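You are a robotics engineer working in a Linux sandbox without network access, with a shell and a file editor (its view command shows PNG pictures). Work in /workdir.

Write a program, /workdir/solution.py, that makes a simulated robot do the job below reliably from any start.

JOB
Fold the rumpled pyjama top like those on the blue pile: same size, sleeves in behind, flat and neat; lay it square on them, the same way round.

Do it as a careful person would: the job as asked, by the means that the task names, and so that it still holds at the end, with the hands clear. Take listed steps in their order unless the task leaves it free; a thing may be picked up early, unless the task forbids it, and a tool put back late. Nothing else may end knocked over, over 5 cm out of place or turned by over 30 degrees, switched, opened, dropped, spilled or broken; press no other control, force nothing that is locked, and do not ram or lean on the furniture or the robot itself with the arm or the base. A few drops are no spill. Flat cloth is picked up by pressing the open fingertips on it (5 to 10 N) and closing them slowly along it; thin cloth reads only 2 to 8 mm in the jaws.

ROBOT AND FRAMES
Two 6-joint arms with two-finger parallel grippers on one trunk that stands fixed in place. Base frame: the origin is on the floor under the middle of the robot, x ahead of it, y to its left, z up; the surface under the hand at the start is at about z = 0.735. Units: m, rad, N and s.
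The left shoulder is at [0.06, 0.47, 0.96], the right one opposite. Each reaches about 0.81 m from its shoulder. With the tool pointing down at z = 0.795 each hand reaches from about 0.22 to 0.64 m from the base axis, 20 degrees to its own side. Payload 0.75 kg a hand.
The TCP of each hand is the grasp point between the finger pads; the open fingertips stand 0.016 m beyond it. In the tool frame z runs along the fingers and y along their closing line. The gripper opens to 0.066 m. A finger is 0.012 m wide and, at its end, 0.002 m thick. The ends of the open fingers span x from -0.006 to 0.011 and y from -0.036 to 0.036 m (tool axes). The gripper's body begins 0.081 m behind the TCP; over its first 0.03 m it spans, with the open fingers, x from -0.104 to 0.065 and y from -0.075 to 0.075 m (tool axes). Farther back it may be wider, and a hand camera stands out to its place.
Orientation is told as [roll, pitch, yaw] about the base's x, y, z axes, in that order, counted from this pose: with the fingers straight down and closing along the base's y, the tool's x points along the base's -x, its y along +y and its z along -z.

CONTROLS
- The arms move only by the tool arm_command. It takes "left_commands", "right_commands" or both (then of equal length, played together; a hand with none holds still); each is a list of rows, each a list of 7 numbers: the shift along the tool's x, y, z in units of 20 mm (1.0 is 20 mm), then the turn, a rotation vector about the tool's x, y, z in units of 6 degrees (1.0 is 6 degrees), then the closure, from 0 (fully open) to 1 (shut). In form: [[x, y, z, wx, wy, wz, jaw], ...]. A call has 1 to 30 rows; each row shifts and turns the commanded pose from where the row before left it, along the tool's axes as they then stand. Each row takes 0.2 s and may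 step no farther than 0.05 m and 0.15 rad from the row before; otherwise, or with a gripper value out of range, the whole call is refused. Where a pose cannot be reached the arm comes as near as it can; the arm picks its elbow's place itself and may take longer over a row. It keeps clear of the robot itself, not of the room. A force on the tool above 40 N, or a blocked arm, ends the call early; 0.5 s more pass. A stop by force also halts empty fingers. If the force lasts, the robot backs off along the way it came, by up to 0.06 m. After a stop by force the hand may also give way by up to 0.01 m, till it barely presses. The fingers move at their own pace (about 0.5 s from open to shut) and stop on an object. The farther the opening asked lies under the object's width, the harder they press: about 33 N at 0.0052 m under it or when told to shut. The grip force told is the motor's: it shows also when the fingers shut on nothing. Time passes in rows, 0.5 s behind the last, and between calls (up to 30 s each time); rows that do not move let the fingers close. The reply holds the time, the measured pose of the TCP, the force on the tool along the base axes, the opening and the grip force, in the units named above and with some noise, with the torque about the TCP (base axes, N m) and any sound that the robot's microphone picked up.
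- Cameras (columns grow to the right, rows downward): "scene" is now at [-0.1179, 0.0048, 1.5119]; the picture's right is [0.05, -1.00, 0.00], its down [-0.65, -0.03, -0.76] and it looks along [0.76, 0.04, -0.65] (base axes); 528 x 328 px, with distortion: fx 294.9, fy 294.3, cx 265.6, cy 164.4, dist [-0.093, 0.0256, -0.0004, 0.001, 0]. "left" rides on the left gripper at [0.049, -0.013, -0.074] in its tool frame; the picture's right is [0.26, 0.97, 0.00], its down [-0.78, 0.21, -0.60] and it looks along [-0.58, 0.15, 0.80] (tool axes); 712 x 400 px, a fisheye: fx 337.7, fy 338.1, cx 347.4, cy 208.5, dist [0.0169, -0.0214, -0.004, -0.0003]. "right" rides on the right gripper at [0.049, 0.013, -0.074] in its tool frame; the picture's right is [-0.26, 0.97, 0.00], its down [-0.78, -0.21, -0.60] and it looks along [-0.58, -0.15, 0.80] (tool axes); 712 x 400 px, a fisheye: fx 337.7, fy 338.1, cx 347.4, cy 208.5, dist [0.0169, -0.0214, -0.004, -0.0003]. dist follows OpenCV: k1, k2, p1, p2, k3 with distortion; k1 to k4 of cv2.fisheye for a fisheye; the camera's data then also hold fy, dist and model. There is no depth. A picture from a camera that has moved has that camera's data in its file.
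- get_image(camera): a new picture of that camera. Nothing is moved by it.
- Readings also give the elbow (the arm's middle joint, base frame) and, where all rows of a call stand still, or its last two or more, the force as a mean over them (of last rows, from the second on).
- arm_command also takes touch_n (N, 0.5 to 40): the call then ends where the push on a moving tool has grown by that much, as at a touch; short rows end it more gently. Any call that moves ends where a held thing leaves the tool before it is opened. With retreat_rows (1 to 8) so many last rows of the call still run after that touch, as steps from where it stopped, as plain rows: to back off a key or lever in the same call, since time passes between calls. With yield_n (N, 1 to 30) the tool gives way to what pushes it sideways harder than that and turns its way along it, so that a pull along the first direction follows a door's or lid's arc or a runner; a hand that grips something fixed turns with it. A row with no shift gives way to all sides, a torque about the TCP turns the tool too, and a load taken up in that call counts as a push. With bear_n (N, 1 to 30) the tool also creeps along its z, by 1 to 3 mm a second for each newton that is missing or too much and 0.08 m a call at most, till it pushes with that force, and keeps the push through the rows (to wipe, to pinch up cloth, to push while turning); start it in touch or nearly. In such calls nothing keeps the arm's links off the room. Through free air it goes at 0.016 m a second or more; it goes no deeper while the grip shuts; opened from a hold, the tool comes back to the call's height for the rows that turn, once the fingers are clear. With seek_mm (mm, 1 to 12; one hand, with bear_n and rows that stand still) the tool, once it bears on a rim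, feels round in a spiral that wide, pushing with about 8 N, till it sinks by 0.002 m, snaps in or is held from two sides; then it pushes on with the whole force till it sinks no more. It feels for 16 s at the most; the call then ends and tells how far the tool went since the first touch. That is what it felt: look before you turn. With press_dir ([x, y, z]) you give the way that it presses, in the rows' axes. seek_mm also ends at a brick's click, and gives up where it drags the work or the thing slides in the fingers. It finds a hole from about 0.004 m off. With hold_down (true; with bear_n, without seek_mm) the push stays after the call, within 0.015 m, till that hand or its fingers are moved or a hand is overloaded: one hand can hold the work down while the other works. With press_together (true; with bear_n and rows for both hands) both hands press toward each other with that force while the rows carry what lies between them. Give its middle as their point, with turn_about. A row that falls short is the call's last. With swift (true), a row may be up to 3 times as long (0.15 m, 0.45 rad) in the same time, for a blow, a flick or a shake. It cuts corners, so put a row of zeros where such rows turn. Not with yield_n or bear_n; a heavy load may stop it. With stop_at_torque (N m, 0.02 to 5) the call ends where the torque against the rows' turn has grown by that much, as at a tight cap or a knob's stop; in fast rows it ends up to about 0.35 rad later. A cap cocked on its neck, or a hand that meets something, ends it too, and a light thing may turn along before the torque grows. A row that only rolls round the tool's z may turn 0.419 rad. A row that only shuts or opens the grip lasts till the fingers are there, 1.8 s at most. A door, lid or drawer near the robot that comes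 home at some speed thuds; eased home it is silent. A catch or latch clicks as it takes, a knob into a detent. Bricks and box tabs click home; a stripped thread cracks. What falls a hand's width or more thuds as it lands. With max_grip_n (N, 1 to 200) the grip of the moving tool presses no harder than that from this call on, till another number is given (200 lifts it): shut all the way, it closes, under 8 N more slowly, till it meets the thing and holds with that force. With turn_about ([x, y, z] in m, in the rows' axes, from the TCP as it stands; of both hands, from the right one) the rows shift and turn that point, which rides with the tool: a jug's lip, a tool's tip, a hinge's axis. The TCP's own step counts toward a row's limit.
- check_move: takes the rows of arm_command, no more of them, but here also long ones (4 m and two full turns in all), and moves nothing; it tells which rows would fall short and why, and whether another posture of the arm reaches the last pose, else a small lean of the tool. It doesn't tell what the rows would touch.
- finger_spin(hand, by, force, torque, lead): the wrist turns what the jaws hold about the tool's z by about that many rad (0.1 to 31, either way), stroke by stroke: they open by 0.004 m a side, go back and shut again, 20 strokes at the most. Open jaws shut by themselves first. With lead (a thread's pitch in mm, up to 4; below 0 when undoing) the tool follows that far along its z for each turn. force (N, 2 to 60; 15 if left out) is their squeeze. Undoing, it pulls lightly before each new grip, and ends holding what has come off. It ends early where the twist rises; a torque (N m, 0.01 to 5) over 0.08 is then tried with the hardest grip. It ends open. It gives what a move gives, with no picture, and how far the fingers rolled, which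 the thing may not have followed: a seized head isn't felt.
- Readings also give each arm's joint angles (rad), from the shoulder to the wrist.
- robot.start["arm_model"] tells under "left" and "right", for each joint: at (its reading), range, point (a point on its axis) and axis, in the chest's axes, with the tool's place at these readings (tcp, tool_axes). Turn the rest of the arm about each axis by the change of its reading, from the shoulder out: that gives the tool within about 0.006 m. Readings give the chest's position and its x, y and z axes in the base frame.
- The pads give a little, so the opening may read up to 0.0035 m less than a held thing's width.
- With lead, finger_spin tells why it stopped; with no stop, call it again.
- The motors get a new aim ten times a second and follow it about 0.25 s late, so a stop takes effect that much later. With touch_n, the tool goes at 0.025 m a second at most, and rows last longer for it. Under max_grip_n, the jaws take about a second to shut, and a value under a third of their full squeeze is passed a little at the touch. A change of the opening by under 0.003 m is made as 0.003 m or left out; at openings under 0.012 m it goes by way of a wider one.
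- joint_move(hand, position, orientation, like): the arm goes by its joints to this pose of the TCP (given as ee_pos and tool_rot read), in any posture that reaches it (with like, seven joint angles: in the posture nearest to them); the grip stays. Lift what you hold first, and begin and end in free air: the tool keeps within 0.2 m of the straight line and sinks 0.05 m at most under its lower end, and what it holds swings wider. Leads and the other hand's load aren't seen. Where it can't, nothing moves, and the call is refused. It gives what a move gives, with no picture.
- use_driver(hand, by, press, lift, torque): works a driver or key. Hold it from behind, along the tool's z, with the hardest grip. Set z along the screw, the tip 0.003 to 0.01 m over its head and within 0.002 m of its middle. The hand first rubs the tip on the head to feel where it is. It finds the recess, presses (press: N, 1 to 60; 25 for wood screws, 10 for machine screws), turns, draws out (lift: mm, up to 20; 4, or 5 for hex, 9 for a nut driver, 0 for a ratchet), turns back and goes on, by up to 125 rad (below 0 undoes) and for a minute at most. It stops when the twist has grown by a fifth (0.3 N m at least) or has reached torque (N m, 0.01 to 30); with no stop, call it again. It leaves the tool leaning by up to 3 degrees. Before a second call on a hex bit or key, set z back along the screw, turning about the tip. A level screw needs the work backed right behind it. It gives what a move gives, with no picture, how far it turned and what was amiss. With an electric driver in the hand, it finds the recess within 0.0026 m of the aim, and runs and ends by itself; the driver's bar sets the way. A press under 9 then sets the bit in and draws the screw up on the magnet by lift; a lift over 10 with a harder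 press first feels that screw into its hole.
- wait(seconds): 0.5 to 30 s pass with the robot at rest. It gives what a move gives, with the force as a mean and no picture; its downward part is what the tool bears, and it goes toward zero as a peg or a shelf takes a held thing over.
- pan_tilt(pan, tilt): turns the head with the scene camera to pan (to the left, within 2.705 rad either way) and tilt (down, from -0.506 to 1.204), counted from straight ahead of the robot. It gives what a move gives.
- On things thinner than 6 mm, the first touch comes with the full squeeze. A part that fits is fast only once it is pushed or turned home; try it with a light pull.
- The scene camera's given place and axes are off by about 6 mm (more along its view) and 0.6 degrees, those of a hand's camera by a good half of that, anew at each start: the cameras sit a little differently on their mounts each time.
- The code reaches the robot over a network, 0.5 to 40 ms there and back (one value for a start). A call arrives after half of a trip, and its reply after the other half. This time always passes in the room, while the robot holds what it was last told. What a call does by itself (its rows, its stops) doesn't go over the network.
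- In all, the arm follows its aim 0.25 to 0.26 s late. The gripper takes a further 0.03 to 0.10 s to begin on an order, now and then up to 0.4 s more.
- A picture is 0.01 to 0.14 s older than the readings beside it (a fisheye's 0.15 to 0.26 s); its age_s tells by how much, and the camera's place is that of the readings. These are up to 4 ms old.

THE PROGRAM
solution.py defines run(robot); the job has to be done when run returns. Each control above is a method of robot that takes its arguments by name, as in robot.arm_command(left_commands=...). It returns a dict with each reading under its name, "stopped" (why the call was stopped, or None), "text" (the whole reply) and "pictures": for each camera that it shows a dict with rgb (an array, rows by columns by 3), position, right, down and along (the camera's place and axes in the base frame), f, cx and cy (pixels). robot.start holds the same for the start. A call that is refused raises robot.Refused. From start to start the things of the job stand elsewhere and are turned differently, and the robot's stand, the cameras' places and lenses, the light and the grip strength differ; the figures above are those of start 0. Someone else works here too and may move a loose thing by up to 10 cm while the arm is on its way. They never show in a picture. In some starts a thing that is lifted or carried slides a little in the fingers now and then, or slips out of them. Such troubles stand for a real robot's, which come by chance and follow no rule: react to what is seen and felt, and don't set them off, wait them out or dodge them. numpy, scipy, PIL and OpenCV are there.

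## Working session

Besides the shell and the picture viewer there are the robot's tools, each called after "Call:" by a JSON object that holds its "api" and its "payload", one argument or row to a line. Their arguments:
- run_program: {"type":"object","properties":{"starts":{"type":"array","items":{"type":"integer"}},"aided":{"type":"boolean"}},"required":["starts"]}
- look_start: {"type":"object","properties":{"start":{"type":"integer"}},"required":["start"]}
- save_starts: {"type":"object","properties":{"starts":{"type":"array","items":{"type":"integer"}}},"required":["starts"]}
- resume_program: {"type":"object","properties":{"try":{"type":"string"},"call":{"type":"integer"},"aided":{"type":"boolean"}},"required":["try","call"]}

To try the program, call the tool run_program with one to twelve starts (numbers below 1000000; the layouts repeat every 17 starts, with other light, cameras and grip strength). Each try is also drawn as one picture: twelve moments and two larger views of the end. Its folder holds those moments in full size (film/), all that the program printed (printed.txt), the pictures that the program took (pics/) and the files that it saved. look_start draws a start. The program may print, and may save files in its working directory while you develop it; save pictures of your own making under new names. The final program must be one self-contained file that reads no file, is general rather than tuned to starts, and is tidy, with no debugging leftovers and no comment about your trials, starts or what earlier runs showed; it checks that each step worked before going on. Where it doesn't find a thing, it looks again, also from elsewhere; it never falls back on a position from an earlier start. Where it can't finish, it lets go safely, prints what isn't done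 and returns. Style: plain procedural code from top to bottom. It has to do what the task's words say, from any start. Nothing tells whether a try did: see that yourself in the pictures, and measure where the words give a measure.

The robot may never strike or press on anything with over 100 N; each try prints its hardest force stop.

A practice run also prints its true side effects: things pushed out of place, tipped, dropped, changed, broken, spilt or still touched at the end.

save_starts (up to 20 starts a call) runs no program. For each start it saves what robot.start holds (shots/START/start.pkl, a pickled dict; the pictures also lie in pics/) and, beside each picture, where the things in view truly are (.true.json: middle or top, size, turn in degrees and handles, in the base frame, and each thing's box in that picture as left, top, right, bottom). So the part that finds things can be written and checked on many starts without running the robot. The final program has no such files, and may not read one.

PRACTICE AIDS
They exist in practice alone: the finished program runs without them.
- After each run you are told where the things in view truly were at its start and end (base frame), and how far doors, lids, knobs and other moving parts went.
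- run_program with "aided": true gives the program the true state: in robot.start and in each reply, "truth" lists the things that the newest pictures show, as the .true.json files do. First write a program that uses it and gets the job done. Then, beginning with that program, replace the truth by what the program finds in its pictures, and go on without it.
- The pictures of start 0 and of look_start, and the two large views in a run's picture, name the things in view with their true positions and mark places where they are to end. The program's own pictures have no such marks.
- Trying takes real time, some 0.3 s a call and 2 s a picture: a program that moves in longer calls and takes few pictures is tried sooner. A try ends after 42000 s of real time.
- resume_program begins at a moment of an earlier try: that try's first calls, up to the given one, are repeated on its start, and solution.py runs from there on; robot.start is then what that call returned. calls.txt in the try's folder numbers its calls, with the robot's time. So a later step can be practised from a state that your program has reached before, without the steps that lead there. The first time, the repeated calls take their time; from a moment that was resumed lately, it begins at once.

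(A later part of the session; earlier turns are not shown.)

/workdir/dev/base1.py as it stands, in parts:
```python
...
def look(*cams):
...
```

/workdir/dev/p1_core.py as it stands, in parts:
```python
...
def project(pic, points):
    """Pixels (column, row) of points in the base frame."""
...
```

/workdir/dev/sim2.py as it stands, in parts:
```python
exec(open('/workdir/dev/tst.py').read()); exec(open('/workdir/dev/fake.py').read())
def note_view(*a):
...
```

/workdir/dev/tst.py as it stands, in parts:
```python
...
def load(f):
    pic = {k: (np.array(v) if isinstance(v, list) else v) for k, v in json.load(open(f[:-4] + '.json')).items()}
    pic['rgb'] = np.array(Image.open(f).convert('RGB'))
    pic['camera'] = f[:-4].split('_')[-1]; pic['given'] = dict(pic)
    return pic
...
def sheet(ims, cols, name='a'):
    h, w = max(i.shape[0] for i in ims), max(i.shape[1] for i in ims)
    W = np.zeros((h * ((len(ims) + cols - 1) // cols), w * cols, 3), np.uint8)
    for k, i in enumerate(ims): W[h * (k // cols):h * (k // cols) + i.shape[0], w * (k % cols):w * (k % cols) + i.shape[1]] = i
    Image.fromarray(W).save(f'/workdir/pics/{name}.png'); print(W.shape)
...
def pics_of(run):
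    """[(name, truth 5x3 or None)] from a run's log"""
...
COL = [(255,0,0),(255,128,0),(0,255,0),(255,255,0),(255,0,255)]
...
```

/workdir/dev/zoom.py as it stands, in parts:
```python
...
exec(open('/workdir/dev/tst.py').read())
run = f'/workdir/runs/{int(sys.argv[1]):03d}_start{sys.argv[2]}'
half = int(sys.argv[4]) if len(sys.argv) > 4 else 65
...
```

```bash
cd /workdir/dev; cat > look.py <<'E'
# look.py RUN START n,n,n : scene pictures as top-view-ish crops (fixed window), hand pictures upright
exec(open('/workdir/dev/tst.py').read())
run = f'/workdir/runs/{int(sys.argv[1]):03d}_start{sys.argv[2]}'
Z = int(os.environ.get('Z', 520)); C = eval(os.environ.get('C', '(0.42,-0.03)')); half = int(os.environ.get('H', 105)); ims = []
T = dict(pics_of(run))
for n in sys.argv[3].split(','):
    f = glob.glob(f'{run}/pics/{int(n):03d}_*.png')[0]; k = os.path.basename(f)[:-4]
    p = load(f); im = np.clip(p['rgb'] * min(2.2, 205 / np.percentile(p['rgb'], 85)), 0, 255).astype(np.uint8)
    if 'scene' in k:
        hv = int(half * 0.62); c = project(p, np.array([*C, 0.76])); x0, y0 = int(np.clip(c[0] - half, 0, 528 - 2 * half)), int(np.clip(c[1] - hv, 0, 328 - 2 * hv))
        s = Z / (2 * half); im = cv2.resize(im[y0:y0 + 2 * hv, x0:x0 + 2 * half], None, fx=s, fy=s, interpolation=cv2.INTER_CUBIC)
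        if T.get(k) is not None:
            for i, q in enumerate(project(p, T[k])): cv2.circle(im, (int((q[0] - x0 + .5) * s), int((q[1] - y0 + .5) * s)), 3, COL[i], -1)
    else: im = cv2.resize(np.ascontiguousarray(im[::-1, ::-1]), (Z, Z * 400 // 712), interpolation=cv2.INTER_AREA)
    cv2.putText(im, k, (3, 14), 0, 0.5, (255, 0, 0)); ims.append(im)
sheet(ims, int(os.environ.get('COLS', 3)))
E
ls ../runs/021_start10/pics | grep png | tr '\n' ' '; python3 look.py 21 10 78,85,90,91,92,97,99,100,109; grep "#37" ../runs/021_start10/log.txt | cut -c150-
```

```text
063_scene.png 066_right.png 067_left.png 072_scene.png 078_scene.png 080_right.png 081_left.png 085_scene.png 086_left.png 087_right.png 090_scene.png 091_left.png 092_right.png 097_scene.png 099_left.png 100_right.png 109_scene.png (966, 1560, 3)
-0.8 !! right hand out of reach, approached as far as the arm can: row 1 (row 1: the arm would meet the robot's body; short by 0.011 m and 0.017 rad)
```

View /workdir/pics/a.png

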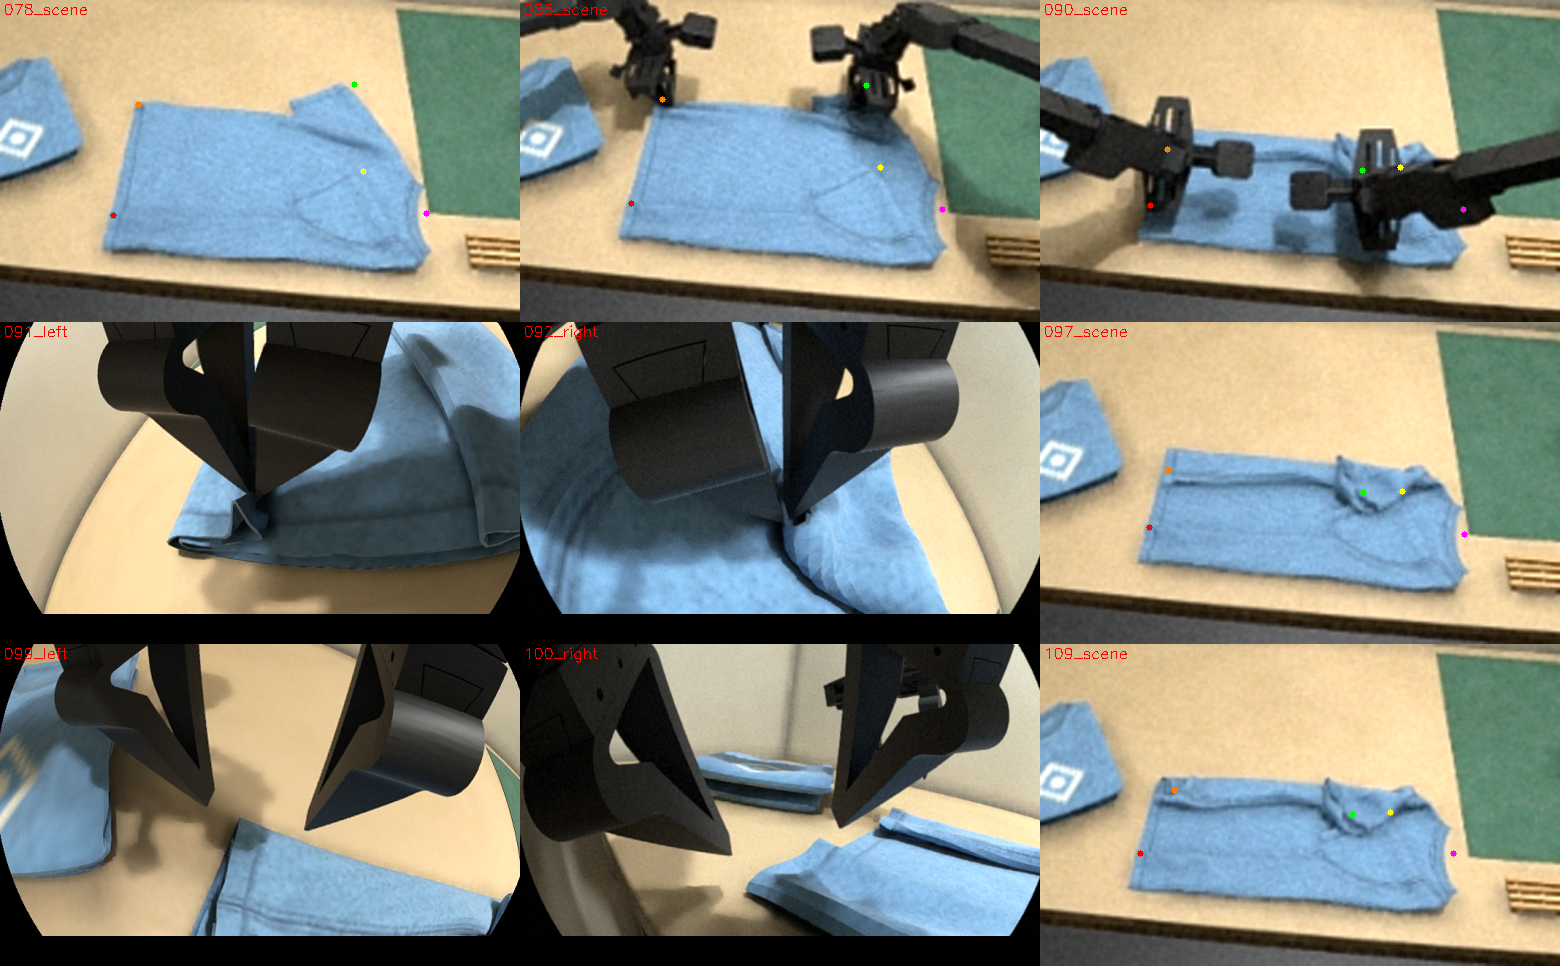

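```bash
cd /workdir/runs; for r in 012_start5 013_start5 014_start{0,10,13,2,5,7} 015_start10 016_start10 017_start10 018_start10 019_start10; do echo "== $r"; grep -B1 "< pinch" $r/log.txt | grep -v "^--" | sed -E 's/\[ */[/g; s/ *\]/]/g; s/  */ /g; s/\{pic:.*//; s/q4=[-0-9.]*//g' | paste - - | sed -E 's/^ *[0-9.]+ [0-9]+ #[0-9]+ //; s/\t.*< pinch/ /; s/spot:\[[^]]*\], //g' | cut -c1-250; done
```

```text
== 012_start5
9 l[0.339 0.067 0.753] e[5. -4. -2.] F[-8. 12. 9.] w4.0  r[0.383 -0.153 0.751] e[6. 3. -6.] F[-3. -5. 11.] w0.0   ({left:([0.323 0.055], [-0. 0. -0.357]), right:([0.362 -0.13], [-0. 0. 0.935])}) -> False
== 013_start5
11 l[0.373 0.066 0.754] e[11. 4. -4.] F[-5. 7. 11.] w3.7   ({left:([0.371 0.071], [-0. 0. -0.454])}, 0.050, 7, 0.009) -> True
16 l[0.512 0.093 0.754] e[11. 4. -9.] F[-5. 4. 10.] w3.7   ({left:([0.508 0.1], [-0. 0. -0.672])}, 0.050, 7, 0.004) -> True
12 l[0.439 0.082 0.754] e[10. 4. -8.] F[-2. 1. 8.] w3.7   ({left:([0.439 0.085], [-0. 0. -0.57])}, 0.040, 4, 0.005) -> True
16 l[0.373 0.063 0.753] e[12. 1. -8.] F[-6. 7. 14.] w4.4   ({left:([0.371 0.071], [-0. 0. -0.454])}, 0.060, 12, 0.005) -> True
14 l[0.508 0.11 0.753] e[9. 5. -10.] F[-17. 14. 11.] w3.7   ({left:([0.505 0.111], [-0. 0. -0.685])}, 0.050, 7, 0.005) -> True
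== 014_start0
== 014_start10
11 l[0.433 0.154 0.754] e[8. -7. -8.] F[-2. 2. 14.] w3.7  r[0.55 -0.149 0.753] e[0. 2. -20.] F[-10. -5. 10.] w4.4   ({right:{yaw:2.017, pitch:0.000}, left:{yaw:0.289, pitch:0.000}}, 
11 l[0.516 0.171 0.753] e[6. -2. -12.] F[-15. 10. 12.] w7.5  r[0.482 -0.17 0.753] e[2. 1. -8.] F[-10. -7. 12.] w6.7   ({right:{yaw:1.450, pitch:0.000}, left:{yaw:-1.692, pitch:0.000}}, 
9 l[0.512 0.19 0.753] e[12. 3. -15.] F[17. -9. 9.] w2.4  r[0.585 -0.094 0.758] e[13. -1. -11.] F[22. 8. 7.] w2.9   ({right:{yaw:1.396, pitch:0.620}, left:{yaw:-1.546, pitch:0.000}}, 
9 l[0.385 0.173 0.753] e[7. 7. -11.] F[-6. 8. 11.] w2.2   ({left:{yaw:-0.087, pitch:0.000}}, 
11 l[0.383 0.084 0.753] e[9. 8. -6.] F[-9. 14. 12.] w6.0   ({left:{yaw:6.161, pitch:0.000}}, 
== 014_start13
== 014_start2
== 014_start5
11 l[0.432 0.08 0.754] e[3. -8. -6.] F[4. -4. 11.] w6.4  r[0.562 -0.248 0.751] e[4. 6. -10.] F[-3. -2. 10.] w3.7   ({right:{yaw:-1.092, pitch:0.000}, left:{yaw:0.317, pitch:0.000}}, 
11 l[0.567 0.084 0.755] e[3. -6. -13.] F[-18. 10. 11.] w3.3  r[0.555 -0.258 0.753] e[6. 2. -5.] F[-3. 1. 12.] w5.5   ({right:{yaw:1.540, pitch:0.000}, left:{yaw:-1.601, pitch:0.500}}, 
9 l[0.506 0.108 0.753] e[9. -2. -12.] F[18. -12. 10.] w4.0  r[0.58 -0.166 0.752] e[9. -2. -15.] F[21. 9. 8.] w2.0   ({right:{yaw:1.583, pitch:0.300}, left:{yaw:-1.558, pitch:0.000}}, 
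9 l[0.375 0.093 0.754] e[5. -3. -8.] F[-6. 11. 12.] w4.0   ({left:{yaw:0.020, pitch:0.000}}, 
11 l[0.386 0.002 0.756] e[7. -1. -8.] F[-10. 18. 12.] w7.5   ({left:{yaw:6.268, pitch:0.000}}, 
== 014_start7
11 l[0.455 0.237 0.753] e[-1. -9. -9.] F[7. -5. 12.] w6.7  r[0.602 -0.074 0.751] e[6. 11. -10.] F[-12. -8. 11.] w2.2   ({right:{yaw:1.207, pitch:0.740}, left:{yaw:0.292, pitch:0.000}}, 
== 015_start10
11 l[0.516 0.175 0.753] e[7. -0. -4.] F[-10. 7. 12.] w7.6  r[0.476 -0.172 0.753] e[9. 1. -8.] F[3. 1. 11.] w5.8   ({right:{yaw:1.416, pitch:0.000}, left:{yaw:-1.725, pitch:0.000}}, 
 108.5 460 < hand_offset (right,   ({right:{yaw:1.564, pitch:0.000}, left:{yaw:-1.577, pitch:0.000}}, 
9 l[0.576 -0.002 0.836] e[19. 11. -23.] F[11. -8. 0.] w0.0  r[0.501 -0.023 0.849] e[-15. 10. -18.] F[6. 5. 1.] w0.3  !! stopped in row 9 (right hand): the force on the tool passed its limit at 40 N (the readings are from after the stop) (hand on the 
== 016_start10
10 l[0.516 0.174 0.753] e[7. -1. -5.] F[-3. 2. 11.] w3.9  r[0.472 -0.173 0.753] e[6. 0. -8.] F[-14. -9. 12.] w5.2   ({right:{yaw:1.417, pitch:0.000}, left:{yaw:-1.725, pitch:0.000}}, 
10 l[0.308 0.154 0.753] e[6. -2. -13.] F[0. 0. 11.] w3.5  r[0.312 -0.206 0.753] e[10. -0. -15.] F[-1. -2. 10.] w4.7   ({right:{yaw:1.577, pitch:0.000}, left:{yaw:-1.564, pitch:0.000}}, 
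9 l[0.474 -0.012 0.755] e[10. 1. -10.] F[18. -14. 7.] w3.2  r[0.335 -0.017 0.755] e[1. 1. -10.] F[-10. -10. 12.] w4.2   ({left:{yaw:-1.533, pitch:0.450}, right:{yaw:1.608, pitch:0.350}}, 
== 017_start10
10 l[0.479 -0.015 0.756] e[12. 3. -2.] F[-14. 18. 12.] w7.4  r[0.328 -0.014 0.754] e[16. -3. -4.] F[-4. -8. 12.] w4.4   ({left:{yaw:-0.211, pitch:0.360}, right:{yaw:0.039, pitch:0.600}}, 
== 018_start10
== 019_start10
12 l[0.429 0.137 0.756] e[9. 2. -11.] F[-10. 10. 12.] w8.6   ({left:{yaw:0.489, pitch:0.000, roll:[0.117 -0.221], hover:0.022}}, 
```

```bash
cd /workdir; ls; cd dev; ls; wc -l *.py; cat build.sh
```

```text
__pycache__
dev
pics
runs
shots
solution.py
start0
all.py
base0.py
base1.py
build.sh
fake.py
grid.py
hooks.py
lg.sh
look.py
mont.py
old
p1_core.py
p2_table.py
p2_zfit.py
p3_air.py
p4_pinch.py
p5_fold.py
p6_pile.py
p8_begin.py
sim1.py
sim2.py
sm.sh
tst.py
x4.py
x5.py
x6.py
x7.py
x8.py
xc.py
xr.py
zoom.py
   15 all.py
   32 base0.py
  163 base1.py
   47 fake.py
   17 grid.py
   56 hooks.py
   16 look.py
   24 mont.py
  304 p1_core.py
   96 p2_table.py
  124 p2_zfit.py
  168 p3_air.py
  106 p4_pinch.py
  145 p5_fold.py
   76 p6_pile.py
   10 p8_begin.py
   33 sim1.py
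   30 sim2.py
   68 tst.py
   38 x4.py
    7 x5.py
   29 x6.py
   43 x7.py
   17 x8.py
    8 xc.py
   29 xr.py
   15 zoom.py
 1716 total
#!/bin/bash
cd /workdir/dev; cat p[0-8]_*.py "$@" hooks.py > ../solution.py; python3 -m py_compile ../solution.py
```

```bash
cd /workdir/dev; cat p1_core.py p2_table.py
```

```text
"""Spread a rumpled pyjama top, fold it like those on the pile and lay it on them."""
import cv2
import numpy as np
from scipy import ndimage, optimize
from scipy.spatial.transform import Rotation

HANDS = ("left", "right")
SIDE = {"left": 1.0, "right": -1.0}
OTHER = {"left": "right", "right": "left"}
SHOULDER = {"left": np.array([0.06, 0.47, 0.96]), "right": np.array([0.06, -0.47, 0.96])}
TOOL_DOWN = np.diag([-1.0, 1.0, -1.0])
UP = np.array([0.0, 0.0, 1.0])
TOOL_LENGTH = 0.2       # wrist to TCP
ARM_LENGTH = 0.606      # shoulder to wrist
WRIST_REACH = 0.588     # the same with the elbow still a little bent
TCP_REACH = 0.765
FULL_OPENING = 0.066
TABLE_Z = 0.735

CELL = 0.002            # the map of the table: rows run along x, columns along y
MAP_X = np.arange(0.16, 0.92, CELL)
MAP_Y = np.arange(-0.50, 0.66, CELL)
MAP_XY = np.stack(np.meshgrid(MAP_X, MAP_Y, indexing="ij"), axis=-1)

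state = {}


# ---------------------------------------------------------------- geometry

def unit(v):
    return np.asarray(v, float) / (np.linalg.norm(v) + 1e-12)


def heading(v):
    return np.arctan2(v[1], v[0])


def direction(angle):
    return np.array([np.cos(angle), np.sin(angle)])


def wrap(angle):
    return (angle + np.pi) % (2 * np.pi) - np.pi


def at(xy, z):
    return np.array([xy[0], xy[1], z])


def arm_heading(hand, point):
    return heading(np.asarray(point)[:2] - SHOULDER[hand][:2])


def tool_axes(hand, point, angles):
    """The tool's axes from its outward tilt, sideways lean and twist, all counted from the arm's own plane."""
    tilt, lean, twist = angles
    turn = Rotation.from_euler("z", arm_heading(hand, point)) * Rotation.from_euler("YXZ", [-tilt, lean, twist])
    return turn.as_matrix() @ TOOL_DOWN


def tool_angles(hand, point, axes):
    turn = Rotation.from_euler("z", -arm_heading(hand, point)) * Rotation.from_matrix(axes @ TOOL_DOWN)
    return turn.as_euler("YXZ") * [-1, 1, 1]


def posture(hand, point, tilt, lean):
    """Distance from the shoulder to the wrist, and how far the wrist bends down from the forearm."""
    offset = point - SHOULDER[hand]
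    out = np.hypot(np.hypot(offset[0], offset[1]) - TOOL_LENGTH * np.sin(tilt) * np.cos(lean), TOOL_LENGTH * np.sin(lean))
    rise = offset[2] + TOOL_LENGTH * np.cos(tilt) * np.cos(lean)
    stretch = np.hypot(out, rise)
    forearm = np.arctan2(rise, out) - np.arccos(np.minimum(stretch / ARM_LENGTH, 1.0))
    return stretch, forearm + np.pi / 2 - tilt


def within_reach(hand, point, angles):
    """The nearest pose in which neither the elbow nor the wrist comes close to straight."""
    offset = point - SHOULDER[hand]
    point = SHOULDER[hand] + offset * min(1.0, TCP_REACH / np.linalg.norm(offset))
    tilts = np.arange(-0.9, 2.3, 0.002)
    for lean in np.linspace(angles[1], 0.0, 41):
        stretch, bend = posture(hand, point, tilts, lean)
        fine = tilts[(stretch <= WRIST_REACH) & (np.hypot(bend, lean) >= 0.25) & (bend >= 0) & (bend <= 2.1)]
        if len(fine):
            break
    return point, np.array([np.clip(angles[0], fine[0], fine[-1]), lean, angles[2]])


def tilted(tilt):
    return np.array([tilt, 0.0, 0.0])


def leaning(hand, point, yaw, lean):
    """The angles of a tool that is turned by yaw and whose fingers then lean along a level vector, by its length."""
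    turn = Rotation.from_rotvec([lean[1], -lean[0], 0.0]) * Rotation.from_euler("z", yaw)
    return tool_angles(hand, point, turn.as_matrix() @ TOOL_DOWN)


# ---------------------------------------------------------------- motion

def measured(hand):
    reading = state["reading"]
    turn = Rotation.from_euler("xyz", reading[hand + "_tool_rot"]).as_matrix()
    return np.array(reading[hand + "_ee_pos"]), turn @ TOOL_DOWN


def aim_as_measured(hand):
    point, axes = measured(hand)
    state["aim"][hand] = (point, tool_angles(hand, point, axes))


def place(hand):
    return state["aim"][hand][0]


def angles_of(hand):
    return state["aim"][hand][1]


def holding(hand):
    return state["jaw"][hand] == 1.0 and state["reading"][hand + "_width"] > 0.0006


def closure(opening):
    return 1.0 - opening / FULL_OPENING


def play(paths, **options):
    """Run one row for each (point, angles, closure) of the hands' paths; True if all were run."""
    count = len(next(iter(paths.values())))
    for first in range(0, count, 30):
        commands = {}
        for hand, path in paths.items():
            point, axes = place(hand), tool_axes(hand, *state["aim"][hand])
            rows = []
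            for next_point, angles, jaw in path[first:first + 30]:
                next_axes = tool_axes(hand, next_point, angles)
                shift = axes.T @ (next_point - point) / 0.02
                turn = Rotation.from_matrix(axes.T @ next_axes).as_rotvec() / np.radians(6)
                rows.append([float(v) for v in (*shift, *turn, jaw)])
                point, axes = next_point, next_axes
            commands[hand + "_commands"] = rows
            state["aim"][hand], state["jaw"][hand] = (point, angles), jaw
        reply = state["reading"] = state["robot"].arm_command(**commands, **options)
        if reply["stopped"] or "out of reach" in reply["text"]:
            for hand in paths:
                aim_as_measured(hand)
            return False
    return True


def follow(*legs, step=0.048, rest=0, **options):
    """Move through waypoints; each leg maps a hand to (point, angles) or (point, angles, closure)."""
    hands = [hand for hand in HANDS if any(hand in leg for leg in legs)]
    last = {hand: np.hstack([*state["aim"][hand], state["jaw"][hand]]) for hand in hands}
    paths = {hand: [] for hand in hands}
    for leg in legs:
        fine, effort = {}, np.zeros(60)
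        for hand in hands:
            goal = last[hand].copy()
            if hand in leg:
                goal[:4 + len(leg[hand])] = np.hstack(leg[hand])
            fine[hand] = np.linspace(last[hand], goal, 61)
            for row in fine[hand][1:]:
                row[:3], row[3:6] = within_reach(hand, row[:3], row[3:6])
            turns = Rotation.from_matrix([tool_axes(hand, row[:3], row[3:6]) for row in fine[hand]])
            effort = np.max([effort, np.linalg.norm(np.diff(fine[hand][:, :3], axis=0), axis=1) / step,
                             (turns[:-1].inv() * turns[1:]).magnitude() / 0.135], axis=0)
            last[hand] = fine[hand][-1]
        effort = np.append(0.0, np.cumsum(effort + 1e-6))
        for mark in np.linspace(0, effort[-1], int(np.ceil(effort[-1])) + 1)[1:]:
            for hand in hands:
                row = np.array([np.interp(mark, effort, column) for column in fine[hand].T])
                paths[hand].append((row[:3], row[3:6], float(np.clip(row[6], 0, 1))))
    return play({hand: path + path[-1:] * rest for hand, path in paths.items()}, **options)


def settle(targets, tolerance=0.005):
    """Make up for the joints' friction: move on by what each hand is still short of its target."""
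    short = {hand: point - measured(hand)[0] for hand, point in targets.items()}
    if max(np.linalg.norm(way) for way in short.values()) > tolerance:
        follow({hand: (place(hand) + way, angles_of(hand)) for hand, way in short.items()})


def set_jaws(hands, *closures, **options):
    """One row for each closure, with the hands standing still."""
    return play({hand: [(*state["aim"][hand], jaw) for jaw in closures] for hand in hands}, **options)


def parked(hand):
    return np.array([0.24, SIDE[hand] * 0.50, 1.03]), tilted(0.3), 0.0


def turn_head(pan, tilt):
    if state.get("head") != (pan, tilt):
        state["reading"] = state["robot"].pan_tilt(pan=pan, tilt=tilt)
        state["head"] = (pan, tilt)


# ---------------------------------------------------------------- pictures

def picture(camera):
    pic = dict(state["robot"].get_image(camera=camera)["pictures"][camera])
    pic["camera"] = camera
    if camera == "scene":
        pic["given"] = dict(pic)
        pic = remounted(pic, state["mount"])
    return pic


def remounted(pic, error):
    """The picture with its camera turned and shifted on its mount."""
    axes = camera_axes(pic["given"])
    right, down, along = Rotation.from_rotvec(error[:3]).as_matrix() @ axes
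    return dict(pic, right=right, down=down, along=along, position=pic["given"]["position"] + error[3:] @ axes)


def add_sighting(pic, seen, found):
    """Correct the scene camera's mount with a point that it saw at one place and a hand found at another."""
    state["sightings"].append((pic, project(pic, seen), found))

    def misfit(error):
        pixels = [(project(remounted(view, error), point) - pixel) / 1.5 for view, pixel, point in state["sightings"]]
        return np.hstack([*pixels, error[:3] / 0.012, error[3:] / 0.007])
    state["mount"] = optimize.least_squares(misfit, state["mount"], loss="soft_l1", x_scale=0.01).x


def camera_axes(pic):
    return np.stack([pic["right"], pic["down"], pic["along"]])


def project(pic, points):
    """Pixels (column, row) of points in the base frame."""
    local = (np.asarray(points, float) - pic["position"]) @ camera_axes(pic).T
    x, y, z = local[..., 0], local[..., 1], local[..., 2]
    k = pic["dist"]
    if pic["model"] == "fisheye":
        radius = np.hypot(x, y) + 1e-9
        angle = np.minimum(np.arctan2(radius, z), 1.4)
        scale = angle * (1 + k[0] * angle ** 2 + k[1] * angle ** 4 + k[2] * angle ** 6 + k[3] * angle ** 8) / radius
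        u, v = x * scale, y * scale
    else:
        x, y = x / np.maximum(z, 1e-3), y / np.maximum(z, 1e-3)
        r2 = np.minimum(x * x + y * y, 2.0)
        scale = 1 + k[0] * r2 + k[1] * r2 ** 2 + k[4] * r2 ** 3
        u = x * scale + 2 * k[2] * x * y + k[3] * (r2 + 2 * x * x)
        v = y * scale + k[2] * (r2 + 2 * y * y) + 2 * k[3] * x * y
    return np.stack([pic["f"] * u + pic["cx"], pic["fy"] * v + pic["cy"]], axis=-1)


def rays(pic, pixels):
    """Unit directions in the base frame through pixels (column, row)."""
    lens = np.array([[pic["f"], 0, pic["cx"]], [0, pic["fy"], pic["cy"]], [0, 0, 1.0]])
    undistort = cv2.fisheye.undistortPoints if pic["model"] == "fisheye" else cv2.undistortPoints
    flat = undistort(np.asarray(pixels, float).reshape(-1, 1, 2), lens, np.asarray(pic["dist"], float))[:, 0]
    result = np.column_stack([flat, np.ones(len(flat))]) @ camera_axes(pic)
    return result / np.linalg.norm(result, axis=1, keepdims=True)


def sample(pic, image, points, outside=0.0):
    """The image's values at the pixels of an array of points."""
    pixels = project(pic, points).astype(np.float32)
    shape = pixels.shape[:-1]
    pixels = pixels.reshape(shape[0], -1, 2)
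    values = cv2.remap(image.astype(np.float32), pixels[..., 0], pixels[..., 1], cv2.INTER_LINEAR,
                       borderValue=outside)
    return values.reshape(shape + image.shape[2:])


def map_points(z):
    return np.dstack([MAP_XY, np.full(MAP_XY.shape[:2], z)])


def hues(pic):
    """Blue against red and against green, as logarithms, and the brightness."""
    rgb = cv2.GaussianBlur(pic["rgb"].astype(np.float32), (0, 0), 0.7 if pic["camera"] == "scene" else 1.3) + 4
    return np.log(rgb[..., 2] / rgb[..., 0]), np.log(rgb[..., 2] / rgb[..., 1]), rgb.mean(axis=2)


def learn_table_colour(pic):
    """Each camera has its own colour cast; the bare table serves as its grey card."""
    values = sample(pic, np.dstack(hues(pic)), map_points(TABLE_Z)[80:280:3, 130:500:3]).reshape(-1, 3)
    values = values[values[:, 2] > 0.6 * np.percentile(values[:, 2], 90)]
    warm = values[values[:, 0] < np.percentile(values[:, 0], 20) + 0.12]
    state["cast"][pic["camera"]] = np.median(warm[:, :2], axis=0)


def blueness(pic):
    """About 0 on the table, the wall and the mat, 0.5 on the cloth's outline and 1 on the cloth."""
    red, green, _ = hues(pic)
    cast = state["cast"][pic["camera"]]
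    return np.minimum((red - cast[0]) / 0.92, (green - cast[1] - 0.05) / 0.43)


def cloth_pixels(pic):
    blue = blueness(pic)
    sure = ndimage.binary_opening(blue > 0.68, np.ones((2, 2)))
    shaded = ndimage.binary_opening(blue > 0.46, np.ones((3, 3)))
    return ndimage.binary_dilation(sure, iterations=25, mask=shaded)


def largest(mask):
    labels, count = ndimage.label(mask)
    return labels == 1 + np.argmax(np.bincount(labels.ravel())[1:]) if count else mask


# ---------------------------------------------------------------- the table and the pile

PILE_SIZE = np.array([0.229, 0.189])    # along and across a folded top
PILE_TOP = TABLE_Z + 0.042


def table_picture():
    turn_head(0.1, 0.85)
    return picture("scene")


def cloth_map(pic, z):
    """Where the plane at height z looks blue, prints and creases included."""
    points = map_points(z)
    blue = sample(pic, blueness(pic), points)
    sure = ndimage.binary_opening(blue > 0.72, np.ones((3, 3))) & (MAP_XY[..., 0] > state.get("edge", 0.0) - 0.03)
    mask = ndimage.binary_dilation(sure, iterations=6, mask=blue > 0.52)
    holes, count = ndimage.label(ndimage.binary_fill_holes(mask) & ~mask)
    small = np.bincount(holes.ravel()) < 0.007 / CELL ** 2
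    return mask | (small[holes] & (holes > 0)), blue


def print_map(mask, blue):
    """The pale print within the cloth."""
    return ndimage.binary_erosion(mask, iterations=5) & (blue < 0.62)


def find_front_edge(pic):
    red, _, light = (sample(pic, layer, map_points(TABLE_Z))[:, 140:330] for layer in hues(pic))
    bare = (np.abs(red - state["cast"]["scene"][0]) < 0.2) & (light > 0.5 * np.median(light))
    return MAP_X[np.argmax(bare.mean(axis=1) > 0.5)]


def box_coordinates(centre, angle, points=MAP_XY):
    offset = points - centre
    return offset @ direction(angle), offset @ direction(angle + np.pi / 2)


def find_pile(pic):
    """Middle of the pile's top and the heading of its collar: a blue rectangle with the print on one half."""
    mask, blue = cloth_map(pic, PILE_TOP)
    layers = [layer[::2, ::2].astype(np.float32) for layer in (mask, print_map(mask, blue))]
    grid = np.stack(np.meshgrid(*[np.arange(-45, 46) * 2 * CELL] * 2, indexing="ij"), axis=-1)
    best = (-np.inf,)
    for angle in np.radians(np.arange(0, 360, 5)):
        along, across = box_coordinates(0.0, angle, grid)
        outside = np.maximum(np.abs(along) - PILE_SIZE[0] / 2, np.abs(across) - PILE_SIZE[1] / 2)
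        rim, band = (outside < 0) & (outside > -0.025), (outside > 0.008) & (outside < 0.03)
        spot = np.abs(along + 0.05) + np.abs(across) < 0.05
        kernels = rim / rim.sum() - band / band.sum(), spot / spot.sum()
        score = sum(cv2.filter2D(layer, -1, kernel.astype(np.float32), borderType=cv2.BORDER_CONSTANT)
                    for layer, kernel in zip(layers, kernels))
        row, column = np.unravel_index(score.argmax(), score.shape)
        best = max(best, (score.max(), MAP_X[2 * row], MAP_Y[2 * column], wrap(angle)))
    return {"score": best[0], "centre": np.array(best[1:3]), "angle": best[3]}


def pile_shadow(pic, pile, z, margin):
    """The part of the plane at height z that the pile hides from the camera."""
    hidden = np.zeros(MAP_XY.shape[:2], bool)
    eye = pic["position"]
    for level in np.linspace(TABLE_Z, PILE_TOP, 4):
        seen = eye[:2] + (MAP_XY - eye[:2]) * (eye[2] - level) / (eye[2] - z)
        along, across = box_coordinates(pile["centre"], pile["angle"], seen)
        hidden |= (np.abs(along) < PILE_SIZE[0] / 2 + margin) & (np.abs(across) < PILE_SIZE[1] / 2 + margin)
    return hidden


def find_right_limit(pic):
    """The left end of the small things that stand to the right: they differ sharply from their surroundings."""
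    light = np.clip(sample(pic, hues(pic)[2], map_points(TABLE_Z)), 0, 255).astype(np.uint8)
    around = cv2.medianBlur(light, 21).astype(float)
    busy = ndimage.uniform_filter((np.abs(light - around) > 0.2 * around).astype(float), 7) > 0.3
    busy &= ~ndimage.binary_dilation(cloth_map(pic, TABLE_Z)[0], iterations=12)
    busy &= (np.abs(MAP_XY[..., 0] - state["edge"] - 0.22) < 0.2) & (MAP_XY[..., 1] < 0)
    return max(MAP_XY[busy][:, 1], default=MAP_Y[0])


def survey(z=TABLE_Z + 0.003):
    """With the hands out of the way, look at the table: the picture, the outline of the loose top and its print."""
    follow({hand: parked(hand) for hand in HANDS})
    pic = table_picture()
    first = remounted(state.setdefault("first_picture", pic), state["mount"])
    state["edge"] = find_front_edge(first)
    pile = find_pile(pic)
    if "pile" not in state or pile["score"] > 1.0:
        state["pile"] = pile
    corners = [state["pile"]["centre"][1] + along * np.sin(state["pile"]["angle"]) + across * np.cos(state["pile"]["angle"])
               for along, across in PILE_SIZE / 2 * [[1, 1], [1, -1], [-1, 1], [-1, -1]]]
    state["lane"] = (find_right_limit(first), min(corners))
    mask, blue = cloth_map(pic, z)
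    hidden = pile_shadow(pic, state["pile"], z, 0.012)
    mask = largest(ndimage.binary_opening(mask & ~hidden, np.ones((3, 3))))
    return {"pic": pic, "mask": mask, "print": print_map(mask, blue), "hidden": hidden, "z": z}
```

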